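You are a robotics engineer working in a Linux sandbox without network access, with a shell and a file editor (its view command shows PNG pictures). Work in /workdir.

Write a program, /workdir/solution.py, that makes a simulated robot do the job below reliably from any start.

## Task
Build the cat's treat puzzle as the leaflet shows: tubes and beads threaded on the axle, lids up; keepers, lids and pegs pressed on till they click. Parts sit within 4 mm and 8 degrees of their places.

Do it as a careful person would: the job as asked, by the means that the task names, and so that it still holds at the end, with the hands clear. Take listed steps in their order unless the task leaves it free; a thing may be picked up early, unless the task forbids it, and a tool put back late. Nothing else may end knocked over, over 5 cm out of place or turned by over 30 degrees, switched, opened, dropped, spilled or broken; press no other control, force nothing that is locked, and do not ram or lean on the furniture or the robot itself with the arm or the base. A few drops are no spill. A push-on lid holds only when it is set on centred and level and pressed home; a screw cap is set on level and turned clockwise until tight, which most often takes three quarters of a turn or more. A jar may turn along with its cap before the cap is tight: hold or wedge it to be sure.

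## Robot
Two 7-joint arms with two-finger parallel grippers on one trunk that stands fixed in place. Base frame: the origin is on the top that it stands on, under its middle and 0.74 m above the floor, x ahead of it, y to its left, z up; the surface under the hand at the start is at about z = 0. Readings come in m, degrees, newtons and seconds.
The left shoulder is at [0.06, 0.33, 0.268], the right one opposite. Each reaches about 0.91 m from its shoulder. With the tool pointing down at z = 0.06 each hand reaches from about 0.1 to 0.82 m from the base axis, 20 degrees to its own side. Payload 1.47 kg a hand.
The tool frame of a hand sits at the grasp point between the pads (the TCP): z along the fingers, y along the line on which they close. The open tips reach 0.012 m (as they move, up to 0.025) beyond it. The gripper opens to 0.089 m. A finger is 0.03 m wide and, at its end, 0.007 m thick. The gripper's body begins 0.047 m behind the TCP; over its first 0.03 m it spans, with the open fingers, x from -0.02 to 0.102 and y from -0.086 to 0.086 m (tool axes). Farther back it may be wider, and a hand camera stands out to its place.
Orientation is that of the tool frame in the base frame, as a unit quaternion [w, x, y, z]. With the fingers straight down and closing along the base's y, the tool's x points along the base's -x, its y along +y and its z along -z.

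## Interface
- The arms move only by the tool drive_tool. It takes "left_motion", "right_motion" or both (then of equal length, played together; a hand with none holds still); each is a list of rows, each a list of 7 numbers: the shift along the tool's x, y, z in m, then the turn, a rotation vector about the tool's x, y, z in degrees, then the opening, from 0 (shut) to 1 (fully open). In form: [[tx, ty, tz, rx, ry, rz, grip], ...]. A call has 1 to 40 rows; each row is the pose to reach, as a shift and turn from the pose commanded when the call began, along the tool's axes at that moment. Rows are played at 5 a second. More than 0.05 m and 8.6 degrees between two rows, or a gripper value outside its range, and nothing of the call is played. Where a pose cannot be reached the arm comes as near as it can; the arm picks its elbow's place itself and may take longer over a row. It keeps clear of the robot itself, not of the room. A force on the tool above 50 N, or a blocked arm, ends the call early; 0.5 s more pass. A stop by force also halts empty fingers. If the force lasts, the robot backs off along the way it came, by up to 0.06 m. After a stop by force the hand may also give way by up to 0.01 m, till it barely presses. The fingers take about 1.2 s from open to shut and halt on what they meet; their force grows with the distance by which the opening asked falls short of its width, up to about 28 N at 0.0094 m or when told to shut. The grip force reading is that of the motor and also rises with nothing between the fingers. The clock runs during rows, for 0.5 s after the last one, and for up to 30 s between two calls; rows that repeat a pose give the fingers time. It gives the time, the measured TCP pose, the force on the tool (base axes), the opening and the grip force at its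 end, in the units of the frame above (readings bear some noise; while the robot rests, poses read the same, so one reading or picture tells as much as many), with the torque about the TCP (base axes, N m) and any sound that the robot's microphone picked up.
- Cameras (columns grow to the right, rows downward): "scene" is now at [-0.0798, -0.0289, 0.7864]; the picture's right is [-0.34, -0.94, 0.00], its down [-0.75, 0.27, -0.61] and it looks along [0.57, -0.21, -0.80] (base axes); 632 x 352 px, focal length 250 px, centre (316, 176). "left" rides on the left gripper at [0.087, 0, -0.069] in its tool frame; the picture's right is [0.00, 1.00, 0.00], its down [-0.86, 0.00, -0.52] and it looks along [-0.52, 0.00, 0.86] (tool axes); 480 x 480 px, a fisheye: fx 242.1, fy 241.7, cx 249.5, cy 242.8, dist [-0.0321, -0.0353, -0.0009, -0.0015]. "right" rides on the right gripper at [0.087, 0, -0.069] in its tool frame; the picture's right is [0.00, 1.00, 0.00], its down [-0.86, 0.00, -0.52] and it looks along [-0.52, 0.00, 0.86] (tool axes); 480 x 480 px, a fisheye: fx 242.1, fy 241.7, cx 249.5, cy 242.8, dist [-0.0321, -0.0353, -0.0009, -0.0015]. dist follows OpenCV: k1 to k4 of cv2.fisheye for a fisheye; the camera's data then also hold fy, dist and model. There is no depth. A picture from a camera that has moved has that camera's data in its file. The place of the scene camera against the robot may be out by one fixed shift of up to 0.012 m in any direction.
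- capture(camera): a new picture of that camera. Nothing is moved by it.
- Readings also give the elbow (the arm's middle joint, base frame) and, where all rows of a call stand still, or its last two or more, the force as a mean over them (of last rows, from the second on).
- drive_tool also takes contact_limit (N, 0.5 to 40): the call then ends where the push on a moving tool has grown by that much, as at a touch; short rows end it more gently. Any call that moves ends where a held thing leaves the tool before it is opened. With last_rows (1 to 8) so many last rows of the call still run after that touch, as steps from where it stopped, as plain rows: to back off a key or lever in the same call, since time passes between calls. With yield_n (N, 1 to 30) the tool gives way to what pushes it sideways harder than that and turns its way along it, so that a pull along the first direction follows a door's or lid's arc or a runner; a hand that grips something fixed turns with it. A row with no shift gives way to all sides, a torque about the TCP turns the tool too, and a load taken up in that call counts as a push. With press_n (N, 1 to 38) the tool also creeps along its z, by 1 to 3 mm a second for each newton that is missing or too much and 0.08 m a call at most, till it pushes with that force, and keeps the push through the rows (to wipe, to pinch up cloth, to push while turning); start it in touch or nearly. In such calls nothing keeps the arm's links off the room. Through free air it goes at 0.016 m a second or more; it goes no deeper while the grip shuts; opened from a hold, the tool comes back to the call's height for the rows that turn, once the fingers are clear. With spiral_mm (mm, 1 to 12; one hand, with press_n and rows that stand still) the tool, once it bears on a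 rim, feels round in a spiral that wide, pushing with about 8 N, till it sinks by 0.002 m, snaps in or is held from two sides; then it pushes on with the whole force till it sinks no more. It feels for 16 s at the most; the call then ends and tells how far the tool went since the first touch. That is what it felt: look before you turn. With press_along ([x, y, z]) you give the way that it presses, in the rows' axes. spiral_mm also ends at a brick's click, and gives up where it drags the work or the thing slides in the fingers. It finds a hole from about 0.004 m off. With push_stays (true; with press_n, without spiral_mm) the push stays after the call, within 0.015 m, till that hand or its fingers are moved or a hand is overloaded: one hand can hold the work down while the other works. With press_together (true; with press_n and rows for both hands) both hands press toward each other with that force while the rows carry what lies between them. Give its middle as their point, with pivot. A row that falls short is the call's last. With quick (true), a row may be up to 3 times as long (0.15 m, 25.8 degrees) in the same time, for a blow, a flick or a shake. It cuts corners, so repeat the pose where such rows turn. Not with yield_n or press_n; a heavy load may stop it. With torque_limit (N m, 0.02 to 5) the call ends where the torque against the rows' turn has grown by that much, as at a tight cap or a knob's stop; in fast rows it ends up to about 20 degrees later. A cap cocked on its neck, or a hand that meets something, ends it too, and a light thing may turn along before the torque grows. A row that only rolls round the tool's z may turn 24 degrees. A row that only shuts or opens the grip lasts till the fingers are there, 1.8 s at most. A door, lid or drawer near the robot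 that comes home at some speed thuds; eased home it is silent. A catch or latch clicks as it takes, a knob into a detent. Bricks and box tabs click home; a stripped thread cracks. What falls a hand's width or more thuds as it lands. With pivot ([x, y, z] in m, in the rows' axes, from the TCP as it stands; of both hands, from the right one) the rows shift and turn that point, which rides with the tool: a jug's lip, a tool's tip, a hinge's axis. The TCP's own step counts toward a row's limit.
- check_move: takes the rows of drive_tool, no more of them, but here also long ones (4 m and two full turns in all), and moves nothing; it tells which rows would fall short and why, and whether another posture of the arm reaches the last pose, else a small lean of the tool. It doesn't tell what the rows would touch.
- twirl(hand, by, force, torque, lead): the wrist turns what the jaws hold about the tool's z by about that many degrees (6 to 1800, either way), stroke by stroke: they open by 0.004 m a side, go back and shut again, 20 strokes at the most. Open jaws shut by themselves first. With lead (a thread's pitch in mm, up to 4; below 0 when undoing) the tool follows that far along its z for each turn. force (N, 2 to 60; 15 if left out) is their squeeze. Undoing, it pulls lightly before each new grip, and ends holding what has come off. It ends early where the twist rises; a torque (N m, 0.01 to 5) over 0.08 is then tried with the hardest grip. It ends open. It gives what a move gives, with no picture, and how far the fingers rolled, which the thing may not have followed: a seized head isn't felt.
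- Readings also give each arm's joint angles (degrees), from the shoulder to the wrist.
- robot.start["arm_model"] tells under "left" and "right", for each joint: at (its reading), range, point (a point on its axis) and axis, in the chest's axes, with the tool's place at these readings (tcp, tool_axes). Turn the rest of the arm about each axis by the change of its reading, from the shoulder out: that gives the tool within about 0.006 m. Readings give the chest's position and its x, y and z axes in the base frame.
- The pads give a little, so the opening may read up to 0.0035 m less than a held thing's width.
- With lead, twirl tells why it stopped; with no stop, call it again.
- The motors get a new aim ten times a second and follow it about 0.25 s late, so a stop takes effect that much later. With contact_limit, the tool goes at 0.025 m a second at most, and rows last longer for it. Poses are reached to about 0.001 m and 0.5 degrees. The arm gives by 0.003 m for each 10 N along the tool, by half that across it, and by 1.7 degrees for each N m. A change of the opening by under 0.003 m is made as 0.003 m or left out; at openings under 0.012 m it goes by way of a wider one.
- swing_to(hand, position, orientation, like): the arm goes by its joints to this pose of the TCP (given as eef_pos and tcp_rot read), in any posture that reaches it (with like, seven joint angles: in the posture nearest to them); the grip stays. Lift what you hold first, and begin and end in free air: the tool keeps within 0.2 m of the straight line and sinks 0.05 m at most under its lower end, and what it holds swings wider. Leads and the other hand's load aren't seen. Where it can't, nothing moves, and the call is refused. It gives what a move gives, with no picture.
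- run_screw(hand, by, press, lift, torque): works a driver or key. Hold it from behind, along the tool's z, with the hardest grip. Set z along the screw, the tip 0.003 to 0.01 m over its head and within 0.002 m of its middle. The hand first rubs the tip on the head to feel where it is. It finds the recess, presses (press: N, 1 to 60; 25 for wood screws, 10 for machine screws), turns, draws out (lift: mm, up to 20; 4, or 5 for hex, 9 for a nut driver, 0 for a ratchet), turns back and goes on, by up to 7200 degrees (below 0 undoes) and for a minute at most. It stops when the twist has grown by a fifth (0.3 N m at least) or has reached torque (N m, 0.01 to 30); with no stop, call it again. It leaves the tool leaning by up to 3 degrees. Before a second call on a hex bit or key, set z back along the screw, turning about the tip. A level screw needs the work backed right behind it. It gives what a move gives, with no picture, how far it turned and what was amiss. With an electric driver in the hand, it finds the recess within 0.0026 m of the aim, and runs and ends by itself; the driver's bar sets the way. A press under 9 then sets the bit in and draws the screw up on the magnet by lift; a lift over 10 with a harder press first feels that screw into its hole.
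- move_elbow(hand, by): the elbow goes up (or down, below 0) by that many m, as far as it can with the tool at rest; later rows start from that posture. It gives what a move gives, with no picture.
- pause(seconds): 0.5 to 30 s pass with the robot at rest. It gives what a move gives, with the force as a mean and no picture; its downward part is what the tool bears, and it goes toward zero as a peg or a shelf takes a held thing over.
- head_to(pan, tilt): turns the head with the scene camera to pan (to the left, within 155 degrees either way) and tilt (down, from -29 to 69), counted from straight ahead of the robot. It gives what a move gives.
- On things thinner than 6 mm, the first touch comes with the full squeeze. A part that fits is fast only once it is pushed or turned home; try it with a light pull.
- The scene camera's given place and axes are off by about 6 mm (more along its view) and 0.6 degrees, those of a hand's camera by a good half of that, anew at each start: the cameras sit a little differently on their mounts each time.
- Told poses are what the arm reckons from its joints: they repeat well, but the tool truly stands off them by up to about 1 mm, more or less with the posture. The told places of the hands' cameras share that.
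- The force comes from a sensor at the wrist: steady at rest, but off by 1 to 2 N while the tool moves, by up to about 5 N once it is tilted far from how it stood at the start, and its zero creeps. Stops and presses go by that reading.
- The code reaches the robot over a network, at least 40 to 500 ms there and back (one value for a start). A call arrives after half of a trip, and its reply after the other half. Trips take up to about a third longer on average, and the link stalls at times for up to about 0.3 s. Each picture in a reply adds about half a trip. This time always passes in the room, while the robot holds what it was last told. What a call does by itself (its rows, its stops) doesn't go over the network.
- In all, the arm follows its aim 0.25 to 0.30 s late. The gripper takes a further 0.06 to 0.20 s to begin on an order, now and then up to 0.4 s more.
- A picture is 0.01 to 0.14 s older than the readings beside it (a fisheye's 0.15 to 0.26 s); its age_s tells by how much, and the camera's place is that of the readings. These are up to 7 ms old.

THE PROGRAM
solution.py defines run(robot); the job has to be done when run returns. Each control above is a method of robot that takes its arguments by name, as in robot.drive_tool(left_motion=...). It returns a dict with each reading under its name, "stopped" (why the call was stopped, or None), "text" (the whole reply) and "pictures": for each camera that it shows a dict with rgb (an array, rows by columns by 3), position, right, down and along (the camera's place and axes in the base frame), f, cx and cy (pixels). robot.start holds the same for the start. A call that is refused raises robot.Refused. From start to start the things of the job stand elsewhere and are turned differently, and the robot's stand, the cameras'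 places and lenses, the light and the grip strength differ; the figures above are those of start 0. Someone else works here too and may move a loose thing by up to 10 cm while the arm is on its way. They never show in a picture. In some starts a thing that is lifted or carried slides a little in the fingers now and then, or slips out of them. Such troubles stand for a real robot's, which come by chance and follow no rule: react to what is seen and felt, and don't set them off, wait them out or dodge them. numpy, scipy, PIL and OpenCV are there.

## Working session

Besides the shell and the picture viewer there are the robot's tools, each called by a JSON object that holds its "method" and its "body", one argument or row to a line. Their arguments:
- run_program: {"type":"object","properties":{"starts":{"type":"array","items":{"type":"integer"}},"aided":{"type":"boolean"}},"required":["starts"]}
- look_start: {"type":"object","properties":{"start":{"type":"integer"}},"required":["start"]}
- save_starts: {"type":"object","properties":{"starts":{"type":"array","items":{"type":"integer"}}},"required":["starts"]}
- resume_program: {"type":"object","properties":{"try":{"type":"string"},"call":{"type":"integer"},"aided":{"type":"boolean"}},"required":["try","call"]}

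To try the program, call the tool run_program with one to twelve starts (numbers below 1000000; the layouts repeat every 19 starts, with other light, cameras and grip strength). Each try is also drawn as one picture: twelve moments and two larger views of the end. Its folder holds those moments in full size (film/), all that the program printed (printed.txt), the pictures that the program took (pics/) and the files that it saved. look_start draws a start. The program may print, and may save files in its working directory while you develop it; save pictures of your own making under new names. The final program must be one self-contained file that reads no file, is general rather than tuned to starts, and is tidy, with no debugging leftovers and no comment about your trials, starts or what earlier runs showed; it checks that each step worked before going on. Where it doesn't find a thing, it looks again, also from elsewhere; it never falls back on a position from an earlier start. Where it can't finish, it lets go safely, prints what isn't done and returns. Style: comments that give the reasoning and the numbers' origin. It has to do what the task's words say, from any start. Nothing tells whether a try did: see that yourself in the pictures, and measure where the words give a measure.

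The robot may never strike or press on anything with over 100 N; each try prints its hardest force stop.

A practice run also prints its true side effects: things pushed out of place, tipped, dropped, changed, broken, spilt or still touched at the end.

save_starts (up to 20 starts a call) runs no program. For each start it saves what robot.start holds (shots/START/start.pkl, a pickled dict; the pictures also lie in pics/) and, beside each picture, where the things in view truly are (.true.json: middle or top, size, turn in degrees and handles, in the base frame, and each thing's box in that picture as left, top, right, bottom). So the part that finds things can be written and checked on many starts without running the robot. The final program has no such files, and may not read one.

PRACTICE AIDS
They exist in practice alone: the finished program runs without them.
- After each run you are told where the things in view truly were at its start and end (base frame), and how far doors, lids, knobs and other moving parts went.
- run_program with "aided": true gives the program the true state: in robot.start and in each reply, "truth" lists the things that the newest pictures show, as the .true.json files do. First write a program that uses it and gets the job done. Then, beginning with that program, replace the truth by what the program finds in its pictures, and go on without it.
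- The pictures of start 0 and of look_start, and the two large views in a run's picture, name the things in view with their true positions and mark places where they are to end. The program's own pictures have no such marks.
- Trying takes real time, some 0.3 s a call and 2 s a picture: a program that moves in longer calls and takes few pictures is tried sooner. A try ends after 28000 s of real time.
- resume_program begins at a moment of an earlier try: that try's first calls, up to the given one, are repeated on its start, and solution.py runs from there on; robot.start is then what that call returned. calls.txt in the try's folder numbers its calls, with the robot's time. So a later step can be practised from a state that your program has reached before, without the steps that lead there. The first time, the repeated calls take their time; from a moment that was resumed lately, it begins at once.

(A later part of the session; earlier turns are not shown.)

```bash
cd /workdir/dev; L=../runs/026_start16/log.txt; awk '/ c94 /,/ c125 /' $L | cut -c1-190 | head -40; awk '/ c297 /,/ c313 /' $L | cut -c1-170; grep -E "RESULT|DROP|!!" $L | tail -32 | cut -c1-120 | uniq -f2 -c
```

```text
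  1048 c94 DROP keeper [ 465.2 -427.4  125.8] base frame [-202.7   54.4  125.8]
  1049 c95    HEARD  thud drive<grip<drop<hook
  1049 c95     grip 0.051 w 0.0507 F [-0.3  0.  -1.1] J [ 43  -7 -56 135  -8  49 -98]
  1051 c96     grip 0.000 w 0.0 F [-0.2 -0.2 -0.9] J [ 43  -7 -56 135  -8  49 -98]
  1056 c99   pic 315 r overlook<survey<find_again<stand_up<take<take<recover<hook
  1060 c102   pic 316 r overlook<survey<find_again<stand_up<take<take<recover<hook
  1060 c102     find keeper 0.98 t0 z8 [ 0.4 -0.1 -0.8  0.4] 0.98 t0 z8 [ 0.4 -0.1 -0.8  0.4] 0.68 t24 z10 [-10.6 177.5   0.6 -36.7]
  1060 c102     find keeper#1 0.90 t31 z7 [ 11.8 -10.2  10.9   1.3] 0.71 t59 z11 [ 1.  -1.3  7.1 21.3] 0.51 t41 z9 [ -9.3 175.   10.4 -18.5]
  1060 c102     find keeper#2 0.86 t24 z5 [-0.1 -0.3 -0.5  4.4] 0.84 t16 z7 [ 3.7 -3.4  1.5 -6.8] 0.57 t29 z6 [ -9.7 175.7  -0.5 -36.3]
  1060 c102     find keeper#3 0.87 t1 z8 [ 0.4 -0.2 -1.   0.9] 0.80 t1 z8 [ 0.4 -0.2 -1.1  0.8]
  1060 c102    identified keeper#1 [ 547.4 -581.1    7. ] -89 tilt 31
  1076 c106   pic 317 r overlook<examine<find_again<stand_up<take<take<recover<hook
  1081 c110   pic 318 r overlook<examine<find_again<stand_up<take<take<recover<hook
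  1081 c110     find keeper 0.95 t0 z8 [ 0.1 -0.2 -0.8  0.5] 0.95 t0 z8 [ 0.1 -0.2 -0.8  0.5] 0.95 t0 z8 [ 0.1 -0.2 -0.8  0.5]
  1081 c110     find keeper#1 0.67 t27 z6 [-1.3  0.8 10.6 -5.8] 0.65 t46 z9 [ 0.2  0.6  9.4 11.8] 0.58 t25 z5 [ 6.2  0.9 10.5 -4.2]
  1081 c110     find keeper#2 0.85 t28 z11 [-1.8  3.   5.3  0.3] 0.84 t17 z4 [ 0.2  1.  -0.7  2.8] 0.65 t10 z11 [ 1.5 -0.4  5.9 -0.3]
  1081 c110     find keeper#3 0.86 t2 z7 [ 0.  -0.1 -1.4  0.3] 0.85 t3 z7 [-0.  -0.1 -1.5  0.1] 0.70 t0 z8 [ 0.1 -0.3 -0.7  0.5]
  1081 c110    identified False [ 547.4 -581.1    7. ] -89 tilt 31
  1081 c110 !! recover: the keeper is not where it seemed to be
  1093 c114   pic 319 r overlook<survey<find_again<stand_up<take<take<recover<hook
  1096 c117   pic 320 r overlook<survey<find_again<stand_up<take<take<recover<hook
  1096 c117     find keeper 0.95 t0 z8 [ 0.3 -0.4 -0.8  0.3] 0.94 t0 z8 [ 0.3 -0.4 -0.8  0.3] 0.94 t0 z8 [ 0.3 -0.4 -0.8  0.4]
  1096 c117     find keeper#1 0.73 t4 z6 [ -2.8 168.5  13.4 -19.7] 0.72 t23 z5 [ 3.3 -0.7  9.9  1.8] 0.68 t19 z4 [-3.2 -1.3  9.9 -2.4]
  1096 c117     find keeper#2 0.90 t25 z7 [-1.3  0.2  0.8  3.5] 0.88 t15 z4 [-0.3 -0.7 -0.8 -0.6] 0.88 t15 z5 [ 0.4 -0.6 -0.5  0.6]
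  1096 c117     find keeper#3 0.87 t4 z7 [-0.  -0.4 -2.1  0.5] 0.86 t4 z7 [ 0.  -0.4 -2.   0.6] 0.86 t4 z7 [-0.1 -0.4 -2.1  0.6]
  1096 c117    identified keeper#1 [ 443.6 -396.3    6.1] -110 tilt 4
  1112 c121   pic 321 r overlook<examine<find_again<stand_up<take<take<recover<hook
  1116 c124   pic 322 r overlook<examine<find_again<stand_up<take<take<recover<hook
  1116 c124     find keeper 0.59 t21 z9 [-11.4 177.4  -0.6 -40.1] 0.59 t21 z9 [-11.4 177.4  -0.6 -40.1]
  1116 c124     find keeper#1 0.48 t0 z8 [ -3.6 166.4  15.3 -31.5] 0.46 t0 z8 [ -3.6 166.4  15.3 -31.5]
  1116 c124     find keeper#2 0.53 t12 z4 [-12.1 174.8  -1.4 -40. ] 0.51 t36 z5 [ -9.5 176.9  -2.3 -40.2]
  1116 c124     find keeper#3 0.48 t0 z8 [-11.2 176.3  -0.7 -39. ] 0.48 t0 z8 [-11.2 176.3  -0.7 -39. ]
  1116 c124    identified False [ 443.6 -396.3    6.1] -110 tilt 4
  1116 c124 !! recover: the keeper is not where it seemed to be
  1126 c128   pic 323 r overlook<survey<find_again<stand_up<take<take<recover<hook
  1129 c131   pic 324 r overlook<survey<find_again<stand_up<take<take<recover<hook
  1129 c131     find keeper 0.98 t0 z8 [ 0.1  0.1 -0.8  0.4] 0.67 t32 z12 [ -9.  175.8   2.5 -41.8] 0.64 t32 z13 [ -9.1 175.7   2.8 -41.3]
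  1129 c131     find keeper#1 0.90 t38 z8 [ 11.3 -11.4  10.6   8.2] 0.83 t21 z4 [-5.  -5.5 10.1  6.4] 0.55 t39 z8 [-10.2 175.5  10.5 -18.1]
  1129 c131     find keeper#2 1.00 t0 z0 [ 0.6 -3.8 -4.7  0.6] 0.63 t31 z6 [-10.  176.7  -0.6 -42.9] 0.59 t30 z4 [ -9.9 176.6  -2.5 -39.8]
  1129 c131     find keeper#3 0.72 t0 z8 [ 0.1  0.1 -0.7  0.5]
  1546 c297   pic 363 r pick<take_by<take<take<recover<hook
  1546 c297     fit check lid d [-0.7 -0.7  0. ] [0.  0.  1.3] m 0.92 vs truth [-0.   0.2 -0.5 87.8]
  1550 c299     touch close_on<pick<take_by< short 0.5 [581.2 125.5  33.2] F [-0.3 -0.2 -0.7]
  1552 c300     grip 0.000 w 0.0452 F [-0.1  0.1 -1.1] J [ 56  62 -29  59  28  65 -99]
  1559 c301    STOP stopped in row 14 (right hand): the arm was blocked (upper arm on some None drive<follow<carry<travel<set_down<recover<hook
  1560 c303   pic 364 r carry<travel<set_down<recover<hook
  1560 c303     load lid slid [0. 0. 0.] refit [-0.1 -0.4  0.1] m 0.52 vs truth [-14.7  57.1  42.7  52.3]
  1564 c304    STOP stopped in row 8 (right hand): the arm was blocked (upper arm on somet None drive<follow<carry<travel<set_down<recover<hook
  1565 c306   pic 365 r carry<travel<set_down<recover<hook
  1565 c306     load lid slid [0. 0. 0.] refit [-0.  -0.5  0. ] m 0.52 vs truth [-13.7  56.3  39.4  51.6]
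  1569 c307    STOP stopped in row 8 (right hand): the arm was blocked; the commanded pose None drive<follow<carry<travel<set_down<recover<hook
  1570 c309   pic 366 r carry<travel<set_down<recover<hook
  1570 c309     load lid slid [0. 0. 0.] refit [-0.  -0.4  0.1] m 0.53 vs truth [-13.4  56.3  44.3  51.9]
  1574 c310    STOP stopped in row 9 (right hand): the arm was blocked (upper arm on somet None drive<follow<carry<travel<set_down<recover<hook
  1576 c312   pic 367 r carry<travel<set_down<recover<hook
  1576 c312     load lid slid [0. 0. 0.] refit [-0.1 -0.2  0.3] m 0.48 vs truth [-11.1  54.8  59.9  51.5]
  1576 c312 !! recover: the lid doesn't get to its place
  1587 c315    STOP stopped in row 16 (right hand): the force on the tool changed by as mu None drive<touch<set_down<put_back<hook
  1587 c315     touch set_down<put_back<hook short 50.0 [581.7 125.3  33.3] F [-0.3  0.  -0.2]
  1588 c316     grip 0.064 w 0.0644 F [-0.4  0.3 -0.8] J [ 53  61 -23  59  22  64 -96]
  1600 c321   pic 368 l overlook<survey<find_again<stand_up<take<take<recover<hook
  1603 c324   pic 369 l overlook<survey<find_again<stand_up<take<take<recover<hook
  1603 c324     find lid 1.00 t0 z8 [ 1.7  1.2 -0.5 87.7] 1.00 t0 z8 [ 0.9  0.6 -0.5 -0.5] 1.00 t0 z8 [ 1.7  1.2 -0.5 87.8]
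  1603 c324     find lid#1 0.90 t69 z10 [  1.6   1.3   3.6 -67.5] 0.90 t70 z11 [  1.6   1.4   3.7 -56.2] 0.90 t61 z6 [-0.5  0.9  1.7 38.9]
  1603 c324     find lid#2 1.00 t0 z8 [  1.    0.7  -0.5 -66.4] 0.95 t0 z8 [  0.7   0.6  -0.5 -50.7] 0.91 t0 z8 [ 1.7  1.2 -0.5 89.3]
  1603 c324    identified lid [582.7 126.2   8. ] 128 tilt 0
  1618 c328   pic 370 l overlook<examine<find_again<stand_up<take<take<recover<hook
  1622 c332   pic 371 l overlook<examine<find_again<stand_up<take<take<recover<hook
  1622 c332     find lid 0.99 t0 z8 [ 1.3  1.  -0.5 88.3] 0.95 t0 z8 [ 1.4  1.  -0.5 89.2] 0.95 t0 z8 [ 1.4  1.  -0.5 88.8]
  1622 c332     find lid#1 0.77 t66 z10 [ 1.2  1.1  4.  64.7]
  1622 c332     find lid#2 0.77 t0 z8 [  1.1   1.   -0.5 -80.5] 0.76 t0 z8 [  1.1   1.   -0.5 -87.9] 0.72 t0 z8 [ 1.5  1.  -0.5 60.4]
  1622 c332    identified lid [582.3 126.    8. ] -52 tilt 0
  1622 c332     fit check lid d [-0.8 -0.1  0. ] [0.  0.  0.3] m 1.00 vs truth [ 0.2  0.7 -0.5 -1.4]
  1622 c332     fit check lid d [-1.2 -0.4  0. ] [0.  0.  1.4] m 1.00 vs truth [-0.2  0.3 -0.5 -0.3]
  1622 c332     fit check lid d [-0.7  0.   0. ] [ 0.   0.  -0.2] m 1.00 vs truth [ 0.6  0.8 -0.5 -0.2]
  1622 c332     fit check lid d [-0.9 -0.5  0. ] [0.  0.  0.2] m 0.99 vs truth [ 0.4  0.3 -0.5  0.2]
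  1622 c332    pick right lid w 46 room 49.7 heading 128 lean 0 tips z 9.5 snags 1126 [ 0.   0.  24.7]
  1641 c338   pic 372 r pick<take_by<take<take<recover<hook
  1641 c338     fit check lid d [-0.9 -0.3  0. ] [ 0.  0. -0.] m 0.92 vs truth [ 0.4  0.6 -0.5 88.3]
  1644 c340     touch close_on<pick<take_by< short -0.2 [581.4 125.9  32.5] F [ 0.2  0.  -0.5]
  1646 c341     grip 0.000 w 0.0452 F [ 0.1 -0.1 -0.2] J [ 53  61 -22  58  22  64 -96]
  1646 c341    spot right lid [581.2 125.    8. ] 40 heading 40 for
  1655 c343    STOP stopped in row 16 (right hand): the force on the tool changed by as mu None drive<touch<set_down<recover<hook
  1655 c343     touch set_down<recover<hook short 52.9 [581.7 125.8  35.6] F [ 0.2 -0.3 -0.4]
  1657 c344     grip 0.064 w 0.0644 F [ 0.2 -0.2 -0.8] J [ 60  64 -36  59  35  66 -13]
  1658 c345 RESULT 3 lid True 92
  1658 c345 TRIAL 4 peg
  1658 c345    pick right peg w 21 room 6.1 heading 0 lean 0 tips z 9.5 snags 0 [ 0.   0.  26.5]
  1666 c349   pic 373 r pick<take_by<take<take<drop<hook
  1666 c349     fit check peg d [0.7 0.3 0. ] [0. 0. 0.] m 1.00 vs truth [0.7 0.2 0.  0. ]
  1670 c351     touch close_on<pick<take_by< short 0.2 [ 515.9 -457.9   34.7] F [-0.2 -0.3 -0.3]
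  1672 c352     grip 0.000 w 0.0207 F [ 0.  -0.3 -0.3] J [ 35  31 -51 126  38  40 -42]
  1677 c353 DROP peg [ 588.7 -346.1   52.3] base frame [-120.1  -68.2   52.3]
  1678 c354     grip 0.025 w 0.0254 F [ 0.1 -0.1 -0.4] J [ 45  34 -52 112  34  51 -24]
  1680 c355     grip 0.000 w 0.016 F [ 0.3  0.1 -0.3] J [ 45  34 -52 112  34  51 -24]
  1683 c358   pic 374 r overlook<survey<find_again<stand_up<take<take<recover<hook
  1687 c361   pic 375 r overlook<survey<find_again<stand_up<take<take<recover<hook
  1687 c361     find peg 1.00 t0 z8 [-0.2 -0.1  0.   0. ] 0.90 t10 z23 [ 71.1 117.8  14.3   0. ] 0.90 t10 z23 [ 71.1 117.8  14.3   0. ]
  1687 c361     find peg#1 0.90 t31 z7 [ -8.3  -9.5 -13.8 -41.4] 0.84 t79 z30 [ 71.8 115.5   1.7  11.5] 0.61 t50 z14 [ 70.  126.1  -9.3   9.7]
  1687 c361    identified peg [ 587.4 -344.    22.7] 0 tilt 10
  1697 c365   pic 376 r overlook<examine<find_again<stand_up<take<take<recover<hook
  1702 c369   pic 377 r overlook<examine<find_again<stand_up<take<take<recover<hook
  1702 c369     find peg 0.90 t11 z23 [ 71.1 117.7  14.2   0. ] 0.90 t11 z23 [ 71.1 117.7  14.3   0. ]
  1702 c369     find peg#1 0.90 t78 z42 [ 71.1 117.8  13.8  25.7] 0.43 t45 z12 [ 61.5 109.4 -10.6 -61.2]
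  1702 c369    identified peg [ 588.  -344.1   22.7] 0 tilt 11
  1702 c369    pick right peg#M w 21 room 9.1 heading -60 lean 0 tips z 27.1 snags 629 [ 0.   0.  31.3]
  1711 c372    move_elbow right 0.03552659350312348 [ 29.  21. -33. 112.  15.  51.  48.]
  1712 c374   pic 378 r pick<clear_out<stand_up<take<take<recover<hook
  1716 c376     touch close_on<pick<clear_ou short 0.6 [ 586.7 -342.5   52.6] F [ 0.  -0.3 -1. ]
  1718 c377     grip 0.000 w 0.0207 F [-0.1 -0.4 -0.9] J [ 26  28 -30 115  21  42  46]
  1718 c377    spot right peg#M [ 515.  -458.1    8. ] -140 heading 40 for
  1730 c379    STOP stopped in row 16 (right hand): the force on the tool changed by as mu None drive<touch<set_down<clear_out<stand_up<take<take<recover<ho
  1730 c379     touch set_down<clear_out<sta short 50.0 [ 515.7 -457.7   39.8] F [ 0.   0.1 -0.6]
  1732 c380     grip 0.039 w 0.0382 F [ 0.1  0.1 -0.9] J [  1  20 -16 127  10  34 -63]
  1739 c385   pic 379 r overlook<examine<clear_out<stand_up<take<take<recover<hook
  1743 c388   pic 380 r overlook<examine<clear_out<stand_up<take<take<recover<hook
  1743 c388     find peg 1.00 t0 z8 [2.6 1.  0.  0. ] 1.00 t0 z8 [2.6 1.  0.  0. ]
  1743 c388     find peg#1
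  1743 c388    identified peg [ 517.6 -457.     8. ] 0 tilt 0
  1743 c388    pick right peg w 21 room 3.5 heading 0 lean 0 tips z 9.5 snags 691 [ 0.   0.  26.5]
  1750 c392   pic 381 r pick<take_by<take<take<recover<hook
  1750 c392     fit check peg d [0.5 0.1 0. ] [0. 0. 0.] m 1.00 vs truth [3.1 1.1 0.  0. ]
  1754 c394     touch close_on<pick<take_by< short 0.3 [ 517.8 -456.6   34.8] F [ 0.3 -0.1 -0.7]
  1756 c395     grip 0.000 w 0.0207 F [ 0.4  0.  -0.7] J [  0  20 -15 127  10  33 -22]
  1761 c397    STOP stopped in row 16 (right hand): the force on the tool changed by as mu None drive<touch<set_down<recover<hook
  1761 c397     touch set_down<recover<hook short 49.6 [ 514.7 -458.4   34.5] F [-0.3 -0.3 -0.5]
  1762 c398     grip 0.039 w 0.0398 F [-0.1 -0.3 -1. ] J [  2  20 -17 128  11  33 -24]
  1764 c399 RESULT 4 peg True 44
  1764 c399 TRIAL 5 cup
  1764 c399    pick right cup w 56 room 65.0 heading 0 lean 0 tips z 17.3 snags 0 [ 0.  0. 31.]
  1769 c403   pic 382 r pick<take_by<take<take<drop<hook
  1769 c403     fit check cup d [ 0.8 -0.2  0. ] [0. 0. 0.] m 0.93 vs truth [ 0.4 -0.   0.3  0. ]
  1773 c405     touch close_on<pick<take_by< short -0.5 [ 635.4 -494.8   38.5] F [ 0.1 -0.3 -0.4]
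  1775 c406     grip 0.000 w 0.0554 F [ 0.  -0.3 -0.4] J [ -3  39 -15  96  13  47 -24]
  1782 c407 DROP cup [ 608.9 -204.3   38.9] base frame [ 21.8 -86.8  38.9]
  1784 c408     grip 0.059 w 0.0601 F [ 0.3 -0.4 -0.7] J [ 24  29 -13 105   9  46   8]
  1786 c409     grip 0.000 w 0.0 F [ 0.5 -0.6  3. ] J [ 24  29 -13 105   9  46   8]
  1791 c413   pic 383 r overlook<survey<find_again<stand_up<take<take<recover<hook
  1794 c416   pic 384 r overlook<survey<find_again<stand_up<take<take<recover<hook
  1794 c416     find cup 0.95 t0 z15 [-25.7 311.3   7.2   0. ] 0.95 t0 z15 [-25.7 311.4   7.2   0. ] 0.83 t51 z23 [-218.4  352.9    8.6    0. ]
  1794 c416     find cup#1 0.85 t11 z20 [-216.6  349.5   21.7  -16.8] 0.53 t56 z24 [-21.  314.8  14.7 -58.6] 0.46 t61 z29 [-30.1 308.4  17.3 -59.5]
  1794 c416     find cup#2 0.76 t1 z51 [-25.7 311.8  42.9   0. ] 0.72 t1 z51 [-25.6 311.9  43.5   0. ] 0.44 t15 z7 [-206.5  346.1   -1.     0. ]
  1794 c416    identified cup [ 609.3 -183.7   15. ] 0 tilt 0
  1805 c420   pic 385 r overlook<examine<find_again<stand_up<take<take<recover<hook
  1810 c424   pic 386 r overlook<examine<find_again<stand_up<take<take<recover<hook
  1810 c424     find cup 0.96 t0 z15 [-25.7 311.3   7.2   0. ] 0.96 t0 z15 [-25.7 311.3   7.2   0. ]
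  1810 c424     find cup#1
  1810 c424     find cup#2
  1810 c424    identified cup [ 609.3 -183.7   15. ] 0 tilt 0
  1810 c424    pick right cup w 56 room 4.8 heading -0 lean 0 tips z 24.3 snags 603 [ 0.  0. 31.]
  1817 c428   pic 387 r pick<take_by<take<take<recover<hook
  1817 c428     fit check cup d [0.4 0.1 0. ] [0. 0. 0.] m 0.98 vs truth [-25.3 311.4   7.2   0. ]
  1821 c430     touch close_on<pick<take_by< short -0.3 [ 609.4 -184.3   45.7] F [ 0.  -0.4 -1.2]
  1822 c431     grip 0.000 w 0.0554 F [ 0.  -0.2 -1. ] J [ 26  33 -13 104  10  44   8]
  1842 c433    STOP stopped in row 17 (right hand): the force on the tool changed by as mu None drive<touch<set_down<recover<hook
  1842 c433     touch set_down<recover<hook short 50.0 [ 635.2 -494.1   39. ] F [ 0.   0.2 -0.6]
  1843 c434     grip 0.073 w 0.0741 F [ 0.2  0.4 -1.3] J [ -2  39 -17  96  14  48 -25]
  1845 c435 RESULT 5 cup True 26
  1845 c435 TRIAL 6 lid
  1845 c435    pick left lid w 46 room 49.3 heading -88 lean 0 tips z 9.5 snags 0 [ 0.   0.  24.7]
  1854 c440   pic 388 l pick<take_by<take<take<drop<hook
  1854 c440     fit check lid d [-0.8 -0.2  0. ] [ 0.   0.  -1.4] m 0.84 vs truth [ 0.4  0.5 -0.5 -1.4]
  1858 c442     touch close_on<pick<take_by< short -0.7 [677.1 219.   32. ] F [-0.1 -0.2  0.4]
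  1860 c443     grip 0.000 w 0.0456 F [-0.1  0.   0.5] J [ 14  44  -5  86   4  50 -82]
< truncated lines 165-632 >
...-0.5 -86.1] 0.68 t0 z8 [  0.3 -89.1  -0.5 -85.9]
  3145 c969    identified False [480.7 121.6   8. ] 0 tilt 0
  3145 c969 !! recover: the lid is not where it seemed to be
  3155 c973   pic 504 l overlook<survey<find_again<stand_up<take<take<recover<hook
  3158 c976   pic 505 l overlook<survey<find_again<stand_up<take<take<recover<hook
  3158 c976     find lid 1.00 t0 z8 [ 1.1  1.  -0.5 -1.2] 1.00 t0 z8 [ 1.4  0.6 -0.5  0.6] 0.91 t0 z8 [  1.1 -89.1  -0.5 -79.7]
  3158 c976     find lid#1 0.90 t71 z13 [  1.  -88.9   5.8 -33. ] 0.90 t61 z6 [  1.7   0.6   1.8 -37.4] 0.90 t68 z11 [  1.  -89.    4.9 -79.8]
  3158 c976     find lid#2 1.00 t0 z8 [  1.    1.2  -0.5 -58.8] 1.00 t0 z8 [ 1.5  0.6 -0.5 44.5] 0.99 t0 z8 [  1.3 -88.8  -0.5 -87.3]
  3158 c976    identified lid#2 [478.3 122.2   8. ] 5 tilt 0
  3172 c980   pic 506 l overlook<examine<find_again<stand_up<take<take<recover<hook
  3177 c984   pic 507 l overlook<examine<find_again<stand_up<take<take<recover<hook
  3177 c984     find lid 0.69 t17 z10 [  0.3 -89.7   1.5 -89.9] 0.68 t22 z12 [  0.3 -89.1   3.   83.4]
  3177 c984     find lid#1 0.79 t68 z11 [  0.4 -89.2   4.4  39.1] 0.72 t59 z6 [  0.3 -89.6   2.5   1.2]
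  3177 c984     find lid#2 0.75 t0 z8 [  0.2 -89.2  -0.5 -86. ] 0.74 t5 z10 [  0.5 -89.6   1.9 -89.8]
  3177 c984    identified lid#2 [477.2 121.8   8. ] 6 tilt 0
  3177 c984     fit check lid d [ 0.2 -0.5 -0. ] [0.  0.  0.7] m 1.00 vs truth [ 0.8  0.3 -0.5  0.7]
  3177 c984     fit check lid d [ 0.3 -0.6  0. ] [0.  0.  0.3] m 0.98 vs truth [ 0.9  0.1 -0.5  0.3]
  3177 c984     fit check lid d [-0.1 -0.1  0. ] [ 0.   0.  -0.4] m 0.75 vs truth [ 0.9  0.7 -0.5 -2.1]
  3177 c984     fit check lid d [-0.3 -0.1  0. ] [0.  0.  2.1] m 1.00 vs truth [ 0.7  0.7 -0.5  0.4]
  3177 c984    pick left lid#2 w 46 room 4.4 heading 6 lean 30 tips z 9.5 snags 837 [ 3.1  0.3 29.1]
  3190 c988   pic 508 l pick<take_by<stand_up<take<take<recover<hook
  3190 c988     fit check lid d [-0.6  0.2  0. ] [0.  0.  1.6] m 0.69 vs truth [ -0.4 -89.   -0.5 -84.4]
  3194 c990     touch close_on<pick<take_by< short -0.3 [479.9 122.5  36.8] F [0.2 0.1 1. ]
  3195 c991     grip 0.000 w 0.0456 F [ 0.3 -0.3  0.8] J [ 17  35   3 100  13  72  21]
  3195 c991    spot left lid#1 [350.4 132.9   0. ] -120 heading -120 for
  3209 c993    STOP stopped in row 16 (left hand): the force on the tool changed by as muc None drive<touch<set_down<stand_up<take<take<recover<hook
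  3209 c993     touch set_down<stand_up<take short 49.8 [362.2 152.7  26.2] F [0.8 0.1 1.4]
  3210 c994     grip 0.064 w 0.0636 F [ 0.2 -0.3  0.7] J [ -24   29   26  134   44   62 -154]
  3212 c995    pick left lid#1 w 46 room 50.7 heading 60 lean 0 tips z 1.5 snags 0 [ 0.   0.  24.7]
  3221 c998    move_elbow left 0.071563465092367 [ -9. -14.  44. 151.  14.  40.  83.]
  3223 c1000   pic 509 l pick<take_by<stand_up<take<take<recover<hook
  3223 c1000     fit check lid#1 d [ 3.8 -2.7  0. ] [0. 0. 0.] m 0.99 vs truth [-122.3  -80.4    8.   -32. ]
  3227 c1002     touch close_on<pick<take_by< short -0.6 [354.7 130.9  24.1] F [ 0.1 -0.1  0.5]
  3229 c1003     grip 0.000 w 0.0456 F [0.  0.1 1.4] J [-12   6  44 152 -11  24 102]
  3229 c1003    spot left lid#1 [350.4 132.9   0. ] 80 heading -100 for left
  3232 c1004    STOP stopped in row 3 (left hand): the held thing left the tool; the comman None drive<follow<carry<travel<set_down<take_by<stand_up<take<tak
  3232 c1004 !! recover: the lid slipped out of the fingers
  3239 c1008   pic 510 l overlook<survey<find_again<stand_up<take<take<recover<hook
  3243 c1011   pic 511 l overlook<survey<find_again<stand_up<take<take<recover<hook
  3243 c1011     find lid 1.00 t0 z8 [ 1.5  1.8 -0.5  0.2] 1.00 t0 z8 [ 2.   1.4 -0.5  0.5] 0.78 t19 z8 [-123.4  -80.3   -1.3  -34.8]
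  3243 c1011     find lid#1 0.90 t72 z7 [-123.2  -80.2   -0.6  -49.7] 0.90 t55 z5 [  2.    2.    3.6 -41.2] 0.90 t73 z8 [-123.2  -80.2   -0.5  -49.9]
  3243 c1011     find lid#2 1.00 t0 z8 [ 2.1  1.4 -0.5 38.5] 0.99 t0 z8 [  1.5   1.8  -0.5 -23.5] 0.95 t0 z0 [-123.2  -80.4   -8.5  -32.5]
  3243 c1011    identified lid#2 [353.8 130.6   0. ] 60 tilt 0
  3256 c1015   pic 512 l overlook<examine<find_again<stand_up<take<take<recover<hook
  3262 c1019   pic 513 l overlook<examine<find_again<stand_up<take<take<recover<hook
  3262 c1019     find lid 0.77 t0 z0 [-123.7  -80.8   -8.5  -52.4] 0.76 t0 z0 [-123.7  -80.9   -8.5  -50.3]
  3262 c1019     find lid#1 0.75 t50 z5 [-123.1  -81.2    4.8   86.8] 0.73 t52 z5 [-123.3  -81.2    4.3   85.4] 0.58 t38 z5 [-123.5  -81.     8.1  -48.9]
  3262 c1019     find lid#2 0.79 t4 z2 [-123.6  -81.    -6.3  -33.5] 0.79 t4 z2 [-123.6  -81.    -6.3  -33.5]
  3262 c1019    identified lid#2 [353.3 130.4   2.2] 58 tilt 4
  3262 c1019     fit check lid d [ 0.1  0.6 -0. ] [0.  0.  1.6] m 1.00 vs truth [ 1.1  1.4 -0.5 -0.1]
  3262 c1019     fit check lid d [-0.3  0.5  0. ] [0.  0.  1.5] m 0.98 vs truth [ 0.7  1.2 -0.5 -0.1]
  3262 c1019    pick left lid#M w 46 room 53.3 heading 105 lean 0 tips z 2.1 snags 0 [ 0.   0.  24.7]
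  3276 c1023   pic 514 l pick<clear_out<stand_up<take<take<recover<hook
  3279 c1025     touch close_on<pick<clear_ou short -0.1 [352.5 130.4  25.2] F [ 0.2 -0.2  0.8]
  3281 c1026     grip 0.000 w 0.0464 F [0.1 0.1 1.2] J [-32  10  63 152 -22  25 156]
  3281 c1026    spot left lid#M [350.4 132.9   0. ] -40 heading -40 for
  3293 c1028    move_elbow left 0.037107763132279925 [-80.  11. 111. 152. -18.  33.   7.]
  3296 c1029    STOP stopped in row 15 (left hand): the force on the tool changed by as muc None drive<touch<set_down<clear_out<stand_up<take<take<recover<ho
  3296 c1029     touch set_down<clear_out<sta short 50.4 [351.1 132.6  25.2] F [ 0.5 -0.1  1.1]
  3298 c1030     grip 0.064 w 0.0647 F [ 0.4 -0.1  0.5] J [-75 -10 113 153  24  25 -24]
  3304 c1035   pic 515 l overlook<examine<clear_out<stand_up<take<take<recover<hook
  3309 c1039   pic 516 l overlook<examine<clear_out<stand_up<take<take<recover<hook
  3309 c1039     find lid 0.70 t0 z0 [-126.9  -77.3   -8.5  -32.2] 0.68 t0 z0 [-126.9  -77.3   -8.5  -34. ]
  3309 c1039     find lid#1
  3309 c1039     find lid#2 0.80 t0 z0 [-127.1  -77.3   -8.5   -4.9] 0.79 t0 z0 [-127.1  -77.3   -8.5   -5. ]
  3309 c1039    identified lid#2 [349.9 133.7   0. ] 87 tilt 0
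  3309 c1039    pick left lid#2 w 46 room 32.9 heading 87 lean 30 tips z 1.5 snags 0 [ 0.2  3.1 29.1]
  3321 c1043   pic 517 l pick<take_by<stand_up<take<take<recover<hook
  3321 c1043     fit check lid d [ 0.1 -0.6  0. ] [0.  0.  1.5] m 0.71 vs truth [-127.1  -77.9   -8.5   -3.3]
  3325 c1045     touch close_on<pick<take_by< short -0.1 [350.4 135.2  29. ] F [0.4 0.  0.7]
  3326 c1046     grip 0.000 w 0.0456 F [0.3 0.1 0.8] J [-46   7  72 156  68  22  49]
  3326 c1046    spot left lid#1 [578.1 215.1   8. ] -80 heading -80 for
  3346 c1048    move_elbow left 0.16819799830997728 [ -31.   33.   24.  117.   62.   56. -139.]
  3350 c1049    STOP stopped in row 16 (left hand): the force on the tool changed by as muc None drive<touch<set_down<stand_up<take<take<recover<hook
  3350 c1049     touch set_down<stand_up<take short 50.3 [574.7 236.8  33.5] F [0.5 0.4 1. ]
  3351 c1050     grip 0.064 w 0.0647 F [0.2 0.  0.6] J [ -31   38   24  116   64   53 -144]
  3353 c1051    pick left lid#1 w 46 room 15.2 heading -80 lean 30 tips z 9.5 snags 0 [  3.4 -19.3  29.1]
  3360 c1055   pic 518 l pick<take_by<stand_up<take<take<recover<hook
  3360 c1055     fit check lid#1 d [ 2.   0.7 -0. ] [0.  0.  1.8] m 0.68 vs truth [-0.2 90.3 16.  61.8]
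  3364 c1057     touch close_on<pick<take_by< short 0.0 [585.5 195.4  37.1] F [-0.3 -0.1  0.7]
  3366 c1058     grip 0.000 w 0.046 F [-0.1  0.   0.8] J [ 13  42  14  90 -35  72 -35]
  3366 c1058    spot left lid [578.1 215.1   8. ] -80 heading -80 for
  3373 c1060    move_elbow left 0.0645205695530181 [ -28.   32.   21.  117.   65.   56. -139.]
  3377 c1061    STOP stopped in row 16 (left hand): the force on the tool changed by as muc None drive<touch<set_down<stand_up<take<take<recover<hook
  3377 c1061     touch set_down<stand_up<take short 50.4 [577.7 221.6  35.2] F [0.1 0.2 0.9]
  3379 c1062     grip 0.064 w 0.064 F [0.1 0.  0.6] J [ -27   38   21  116   66   54 -144]
  3386 c1067   pic 519 l overlook<examine<stand_up<take<take<recover<hook
  3391 c1071   pic 520 l overlook<examine<stand_up<take<take<recover<hook
  3391 c1071     find lid 0.95 t0 z8 [-2.1 91.2 -0.5 58.9] 0.94 t0 z8 [-2.  91.3 -0.5 57.9]
  3391 c1071     find lid#1
  3391 c1071     find lid#2 0.76 t0 z8 [-2.4 91.2 -0.5 70.4] 0.75 t0 z8 [-2.4 91.2 -0.5 67.7]
  3391 c1071    identified lid [578.9 216.2   8. ] 99 tilt 0
  3391 c1071    pick left lid w 46 room 34.1 heading -81 lean 0 tips z 9.5 snags 845 [ 0.   0.  24.7]
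  3402 c1075   pic 521 l pick<take_by<take<take<recover<hook
  3402 c1075     fit check lid d [-0.1  0.2  0. ] [0.  0.  0.2] m 0.87 vs truth [-2.2 91.4 -0.5 59. ]
  3405 c1077     touch close_on<pick<take_by< short -0.1 [578.7 216.8  32.6] F [0.1 0.1 0.7]
  3407 c1078     grip 0.000 w 0.0452 F [0.2 0.2 1.2] J [ -7  30  20 114 -16  39 -58]
  3407 c1078    spot left lid [480.5 121.3   8. ] 20 heading 20 for right
  3421 c1080    STOP stopped in row 15 (left hand): the force on the tool changed by as muc None drive<touch<set_down<take_by<take<take<recover<hook
  3421 c1080     touch set_down<take_by<take< short 49.7 [480.3 121.1  32.4] F [0.1 0.  0.8]
  3423 c1081     grip 0.064 w 0.0644 F [ 0.  -0.1  0.6] J [ 18  19   8 129  -5  32  50]
  3424 c1082    pick right lid w 46 room 20.1 heading 20 lean 0 tips z 9.5 snags 0 [ 0.   0.  24.7]
  3436 c1087   pic 522 r pick<take_by<take<take<recover<hook
  3436 c1087     fit check lid d [-0.1 -0.1  0. ] [ 0.   0.  -0.6] m 0.95 vs truth [  3.6 -89.9  -0.5 -72.6]
  3439 c1089     touch close_on<pick<take_by< short -0.2 [480.2 121.   32.5] F [ 0.9  0.6 -0.9]
  3441 c1090     grip 0.000 w 0.0452 F [ 1.   0.5 -0.7] J [42 42  7 91 -6 48 31]
  3441 c1090    spot right lid [480.5 121.3   8. ] 40 heading 40 for
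  3449 c1092    STOP stopped in row 16 (right hand): the force on the tool changed by as mu None drive<touch<set_down<recover<hook
  3449 c1092     touch set_down<recover<hook short 50.1 [480.9 120.8  32.7] F [ 1.4 -0.1 -0.9]
  3450 c1093     grip 0.064 w 0.0644 F [ 1.3  0.  -1.2] J [38 42 10 90 -9 48 13]
  3452 c1094 RESULT 9 lid True 179
  3452 c1094 TRIAL 10 peg
  3452 c1094    pick right peg w 21 room 6.2 heading 0 lean 0 tips z 9.5 snags 0 [ 0.   0.  26.5]
  3459 c1098   pic 523 r pick<take_by<take<take<drop<hook
  3459 c1098     fit check peg d [0.  0.3 0. ] [0. 0. 0.] m 1.00 vs truth [0.5 0.2 0.  0. ]
  3464 c1100     touch close_on<pick<take_by< short 0.2 [ 435.7 -509.8   34.7] F [ 1.   0.1 -1.2]
  3465 c1101     grip 0.000 w 0.0203 F [ 1.   0.2 -1.1] J [ -4  12 -20 140   9  29 -32]
  3472 c1102 DROP peg [ 574.8 -360.5   51.6] base frame [-134.7  -54.4   51.6]
  3474 c1103     grip 0.025 w 0.0254 F [ 1.2  0.7 -1.2] J [ 10  21 -14 117   7  43  -8]
  3476 c1104     grip 0.000 w 0.0144 F [ 1.3  0.7 -1.4] J [ 10  21 -14 117   7  43  -8]
  3480 c1107   pic 524 r overlook<survey<find_again<stand_up<take<take<recover<hook
  3483 c1110   pic 525 r overlook<survey<find_again<stand_up<take<take<recover<hook
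  3483 c1110     find peg 1.00 t0 z15 [57.9 96.9  7.   0. ] 1.00 t0 z8 [ 0.2 -0.2  0.   0. ] 1.00 t0 z8 [-0.9 -0.7  0.   0. ]
  3483 c1110     find peg#1 0.90 t42 z14 [ -5.6  -9.1  -8.  -49. ] 0.90 t63 z19 [ -4.1  -4.6  -6.1 -65.4] 0.90 t60 z17 [ -7.1  -4.7  -7.9 -56.2]
  3483 c1110    identified peg [ 572.9 -361.1   15. ] 0 tilt 0
  3494 c1114   pic 526 r overlook<examine<find_again<stand_up<take<take<recover<hook
  3498 c1118   pic 527 r overlook<examine<find_again<stand_up<take<take<recover<hook
  3498 c1118     find peg 1.00 t0 z15 [57.8 96.8  7.   0. ] 1.00 t0 z15 [57.8 96.8  7.   0. ]
  3498 c1118     find peg#1 0.44 t55 z23 [57.  97.5 -0.7 36.5] 0.44 t43 z12 [ 50.9  88.5 -10.4 -39.5] 0.43 t55 z25 [57.4 97.2  1.  37. ]
  3498 c1118    identified peg [ 572.8 -361.2   15. ] 0 tilt 0
  3498 c1118     fit check peg d [-0.6 -0.1  0. ] [0. 0. 0.] m 1.00 vs truth [-0.7 -0.5  0.   0. ]
  3498 c1118     fit check peg d [-0.6 -0.5  0. ] [0. 0. 0.] m 0.86 vs truth [-0.8 -0.9  0.   0. ]
  3498 c1118     fit check cup d [-0.5 -0.   0. ] [0. 0. 0.] m 0.99 vs truth [-0.1  0.9  0.3  0. ]
  3498 c1118     fit check cup d [-0.1 -0.4  0. ] [0. 0. 0.] m 0.93 vs truth [0.3 0.6 0.3 0. ]
  3498 c1118    pick right peg w 21 room 5.3 heading 30 lean 0 tips z 16.5 snags 555 [ 0.   0.  26.5]
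  3507 c1122   pic 528 r pick<take_by<take<take<recover<hook
  3507 c1122     fit check peg d [0.2 0.6 0. ] [0. 0. 0.] m 1.00 vs truth [58.  97.4  7.   0. ]
  3511 c1124     touch close_on<pick<take_by< short -0.8 [ 573.  -359.6   40.7] F [ 1.   0.3 -1.2]
  3513 c1125     grip 0.000 w 0.0207 F [ 1.   0.4 -1. ] J [ 12  25 -15 118  10  38 -40]
  3530 c1127    STOP stopped in row 16 (right hand): the force on the tool changed by as mu None drive<touch<set_down<recover<hook
  3530 c1127     touch set_down<recover<hook short 49.9 [ 436.3 -510.6   33.5] F [ 1.5  0.9 -0.7]
  3532 c1128     grip 0.039 w 0.0398 F [ 1.3  0.7 -1. ] J [  1  13 -26 140  12  29 -34]
  3533 c1129 RESULT 10 peg True 25
  3533 c1129 !! lid:28 peg:24 keeper:FAIL lid:92 peg:44 cup:26 lid:172 keeper:FAIL peg:44 lid:179 peg:25
  3533 c1129 STEP 19 retire
  3537 c1131 !! Not done: first keeper, second keeper, lid on the orange tube, lid on the green tube, lid on the purple tube, peg 1, peg 2, peg 3, peg 4, cup
  3537 c1131 !! end 1131 calls 528 pics
      1   1845 c435 RESULT 5 cup True 26
      1   1896 c455 !! drop: the fingers met something beside the lid, or didn't close on it
      1   1991 c494 DROP lid [522.  -30.8  41.5] base frame [194.4   2.   41.5]
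      1   2078 c531 !! recover: the lid had to be moved first
      3   2136 c553 !! recover: the lid doesn't get to its place
      1   2433 c668 RESULT 6 lid True 172
      1   2455 c676 DROP keeper [ 469.5 -340.2  172.7] base frame [-115.5   51.2  172.7]
     10   2485 c691 !! recover: the keeper is not where it seemed to be
      1   2848 c847 RESULT 7 keeper False 169
      1   2876 c858 DROP peg [ 590.5 -250.    52.3] base frame [-24.1 -68.9  52.3]
      1   2979 c904 RESULT 8 peg True 44
      1   3002 c913 DROP lid [ 495.2 -194.6  170.1] base frame [ 30.3  27.  170.1]
      1   3048 c933 !! recover: the lid is not where it seemed to be, or out of reach
      1   3145 c969 !! recover: the lid is not where it seemed to be
      1   3232 c1004 !! recover: the lid slipped out of the fingers
      1   3452 c1094 RESULT 9 lid True 179
      1   3472 c1102 DROP peg [ 574.8 -360.5   51.6] base frame [-134.7  -54.4   51.6]
      1   3533 c1129 RESULT 10 peg True 25
      1   3533 c1129 !! lid:28 peg:24 keeper:FAIL lid:92 peg:44 cup:26 lid:172 keeper:FAIL peg:44 lid:179 peg:25
      1   3537 c1131 !! Not done: first keeper, second keeper, lid on the orange tube, lid on the green tube, lid on the purple 
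      1   3537 c1131 !! end 1131 calls 528 pics
```

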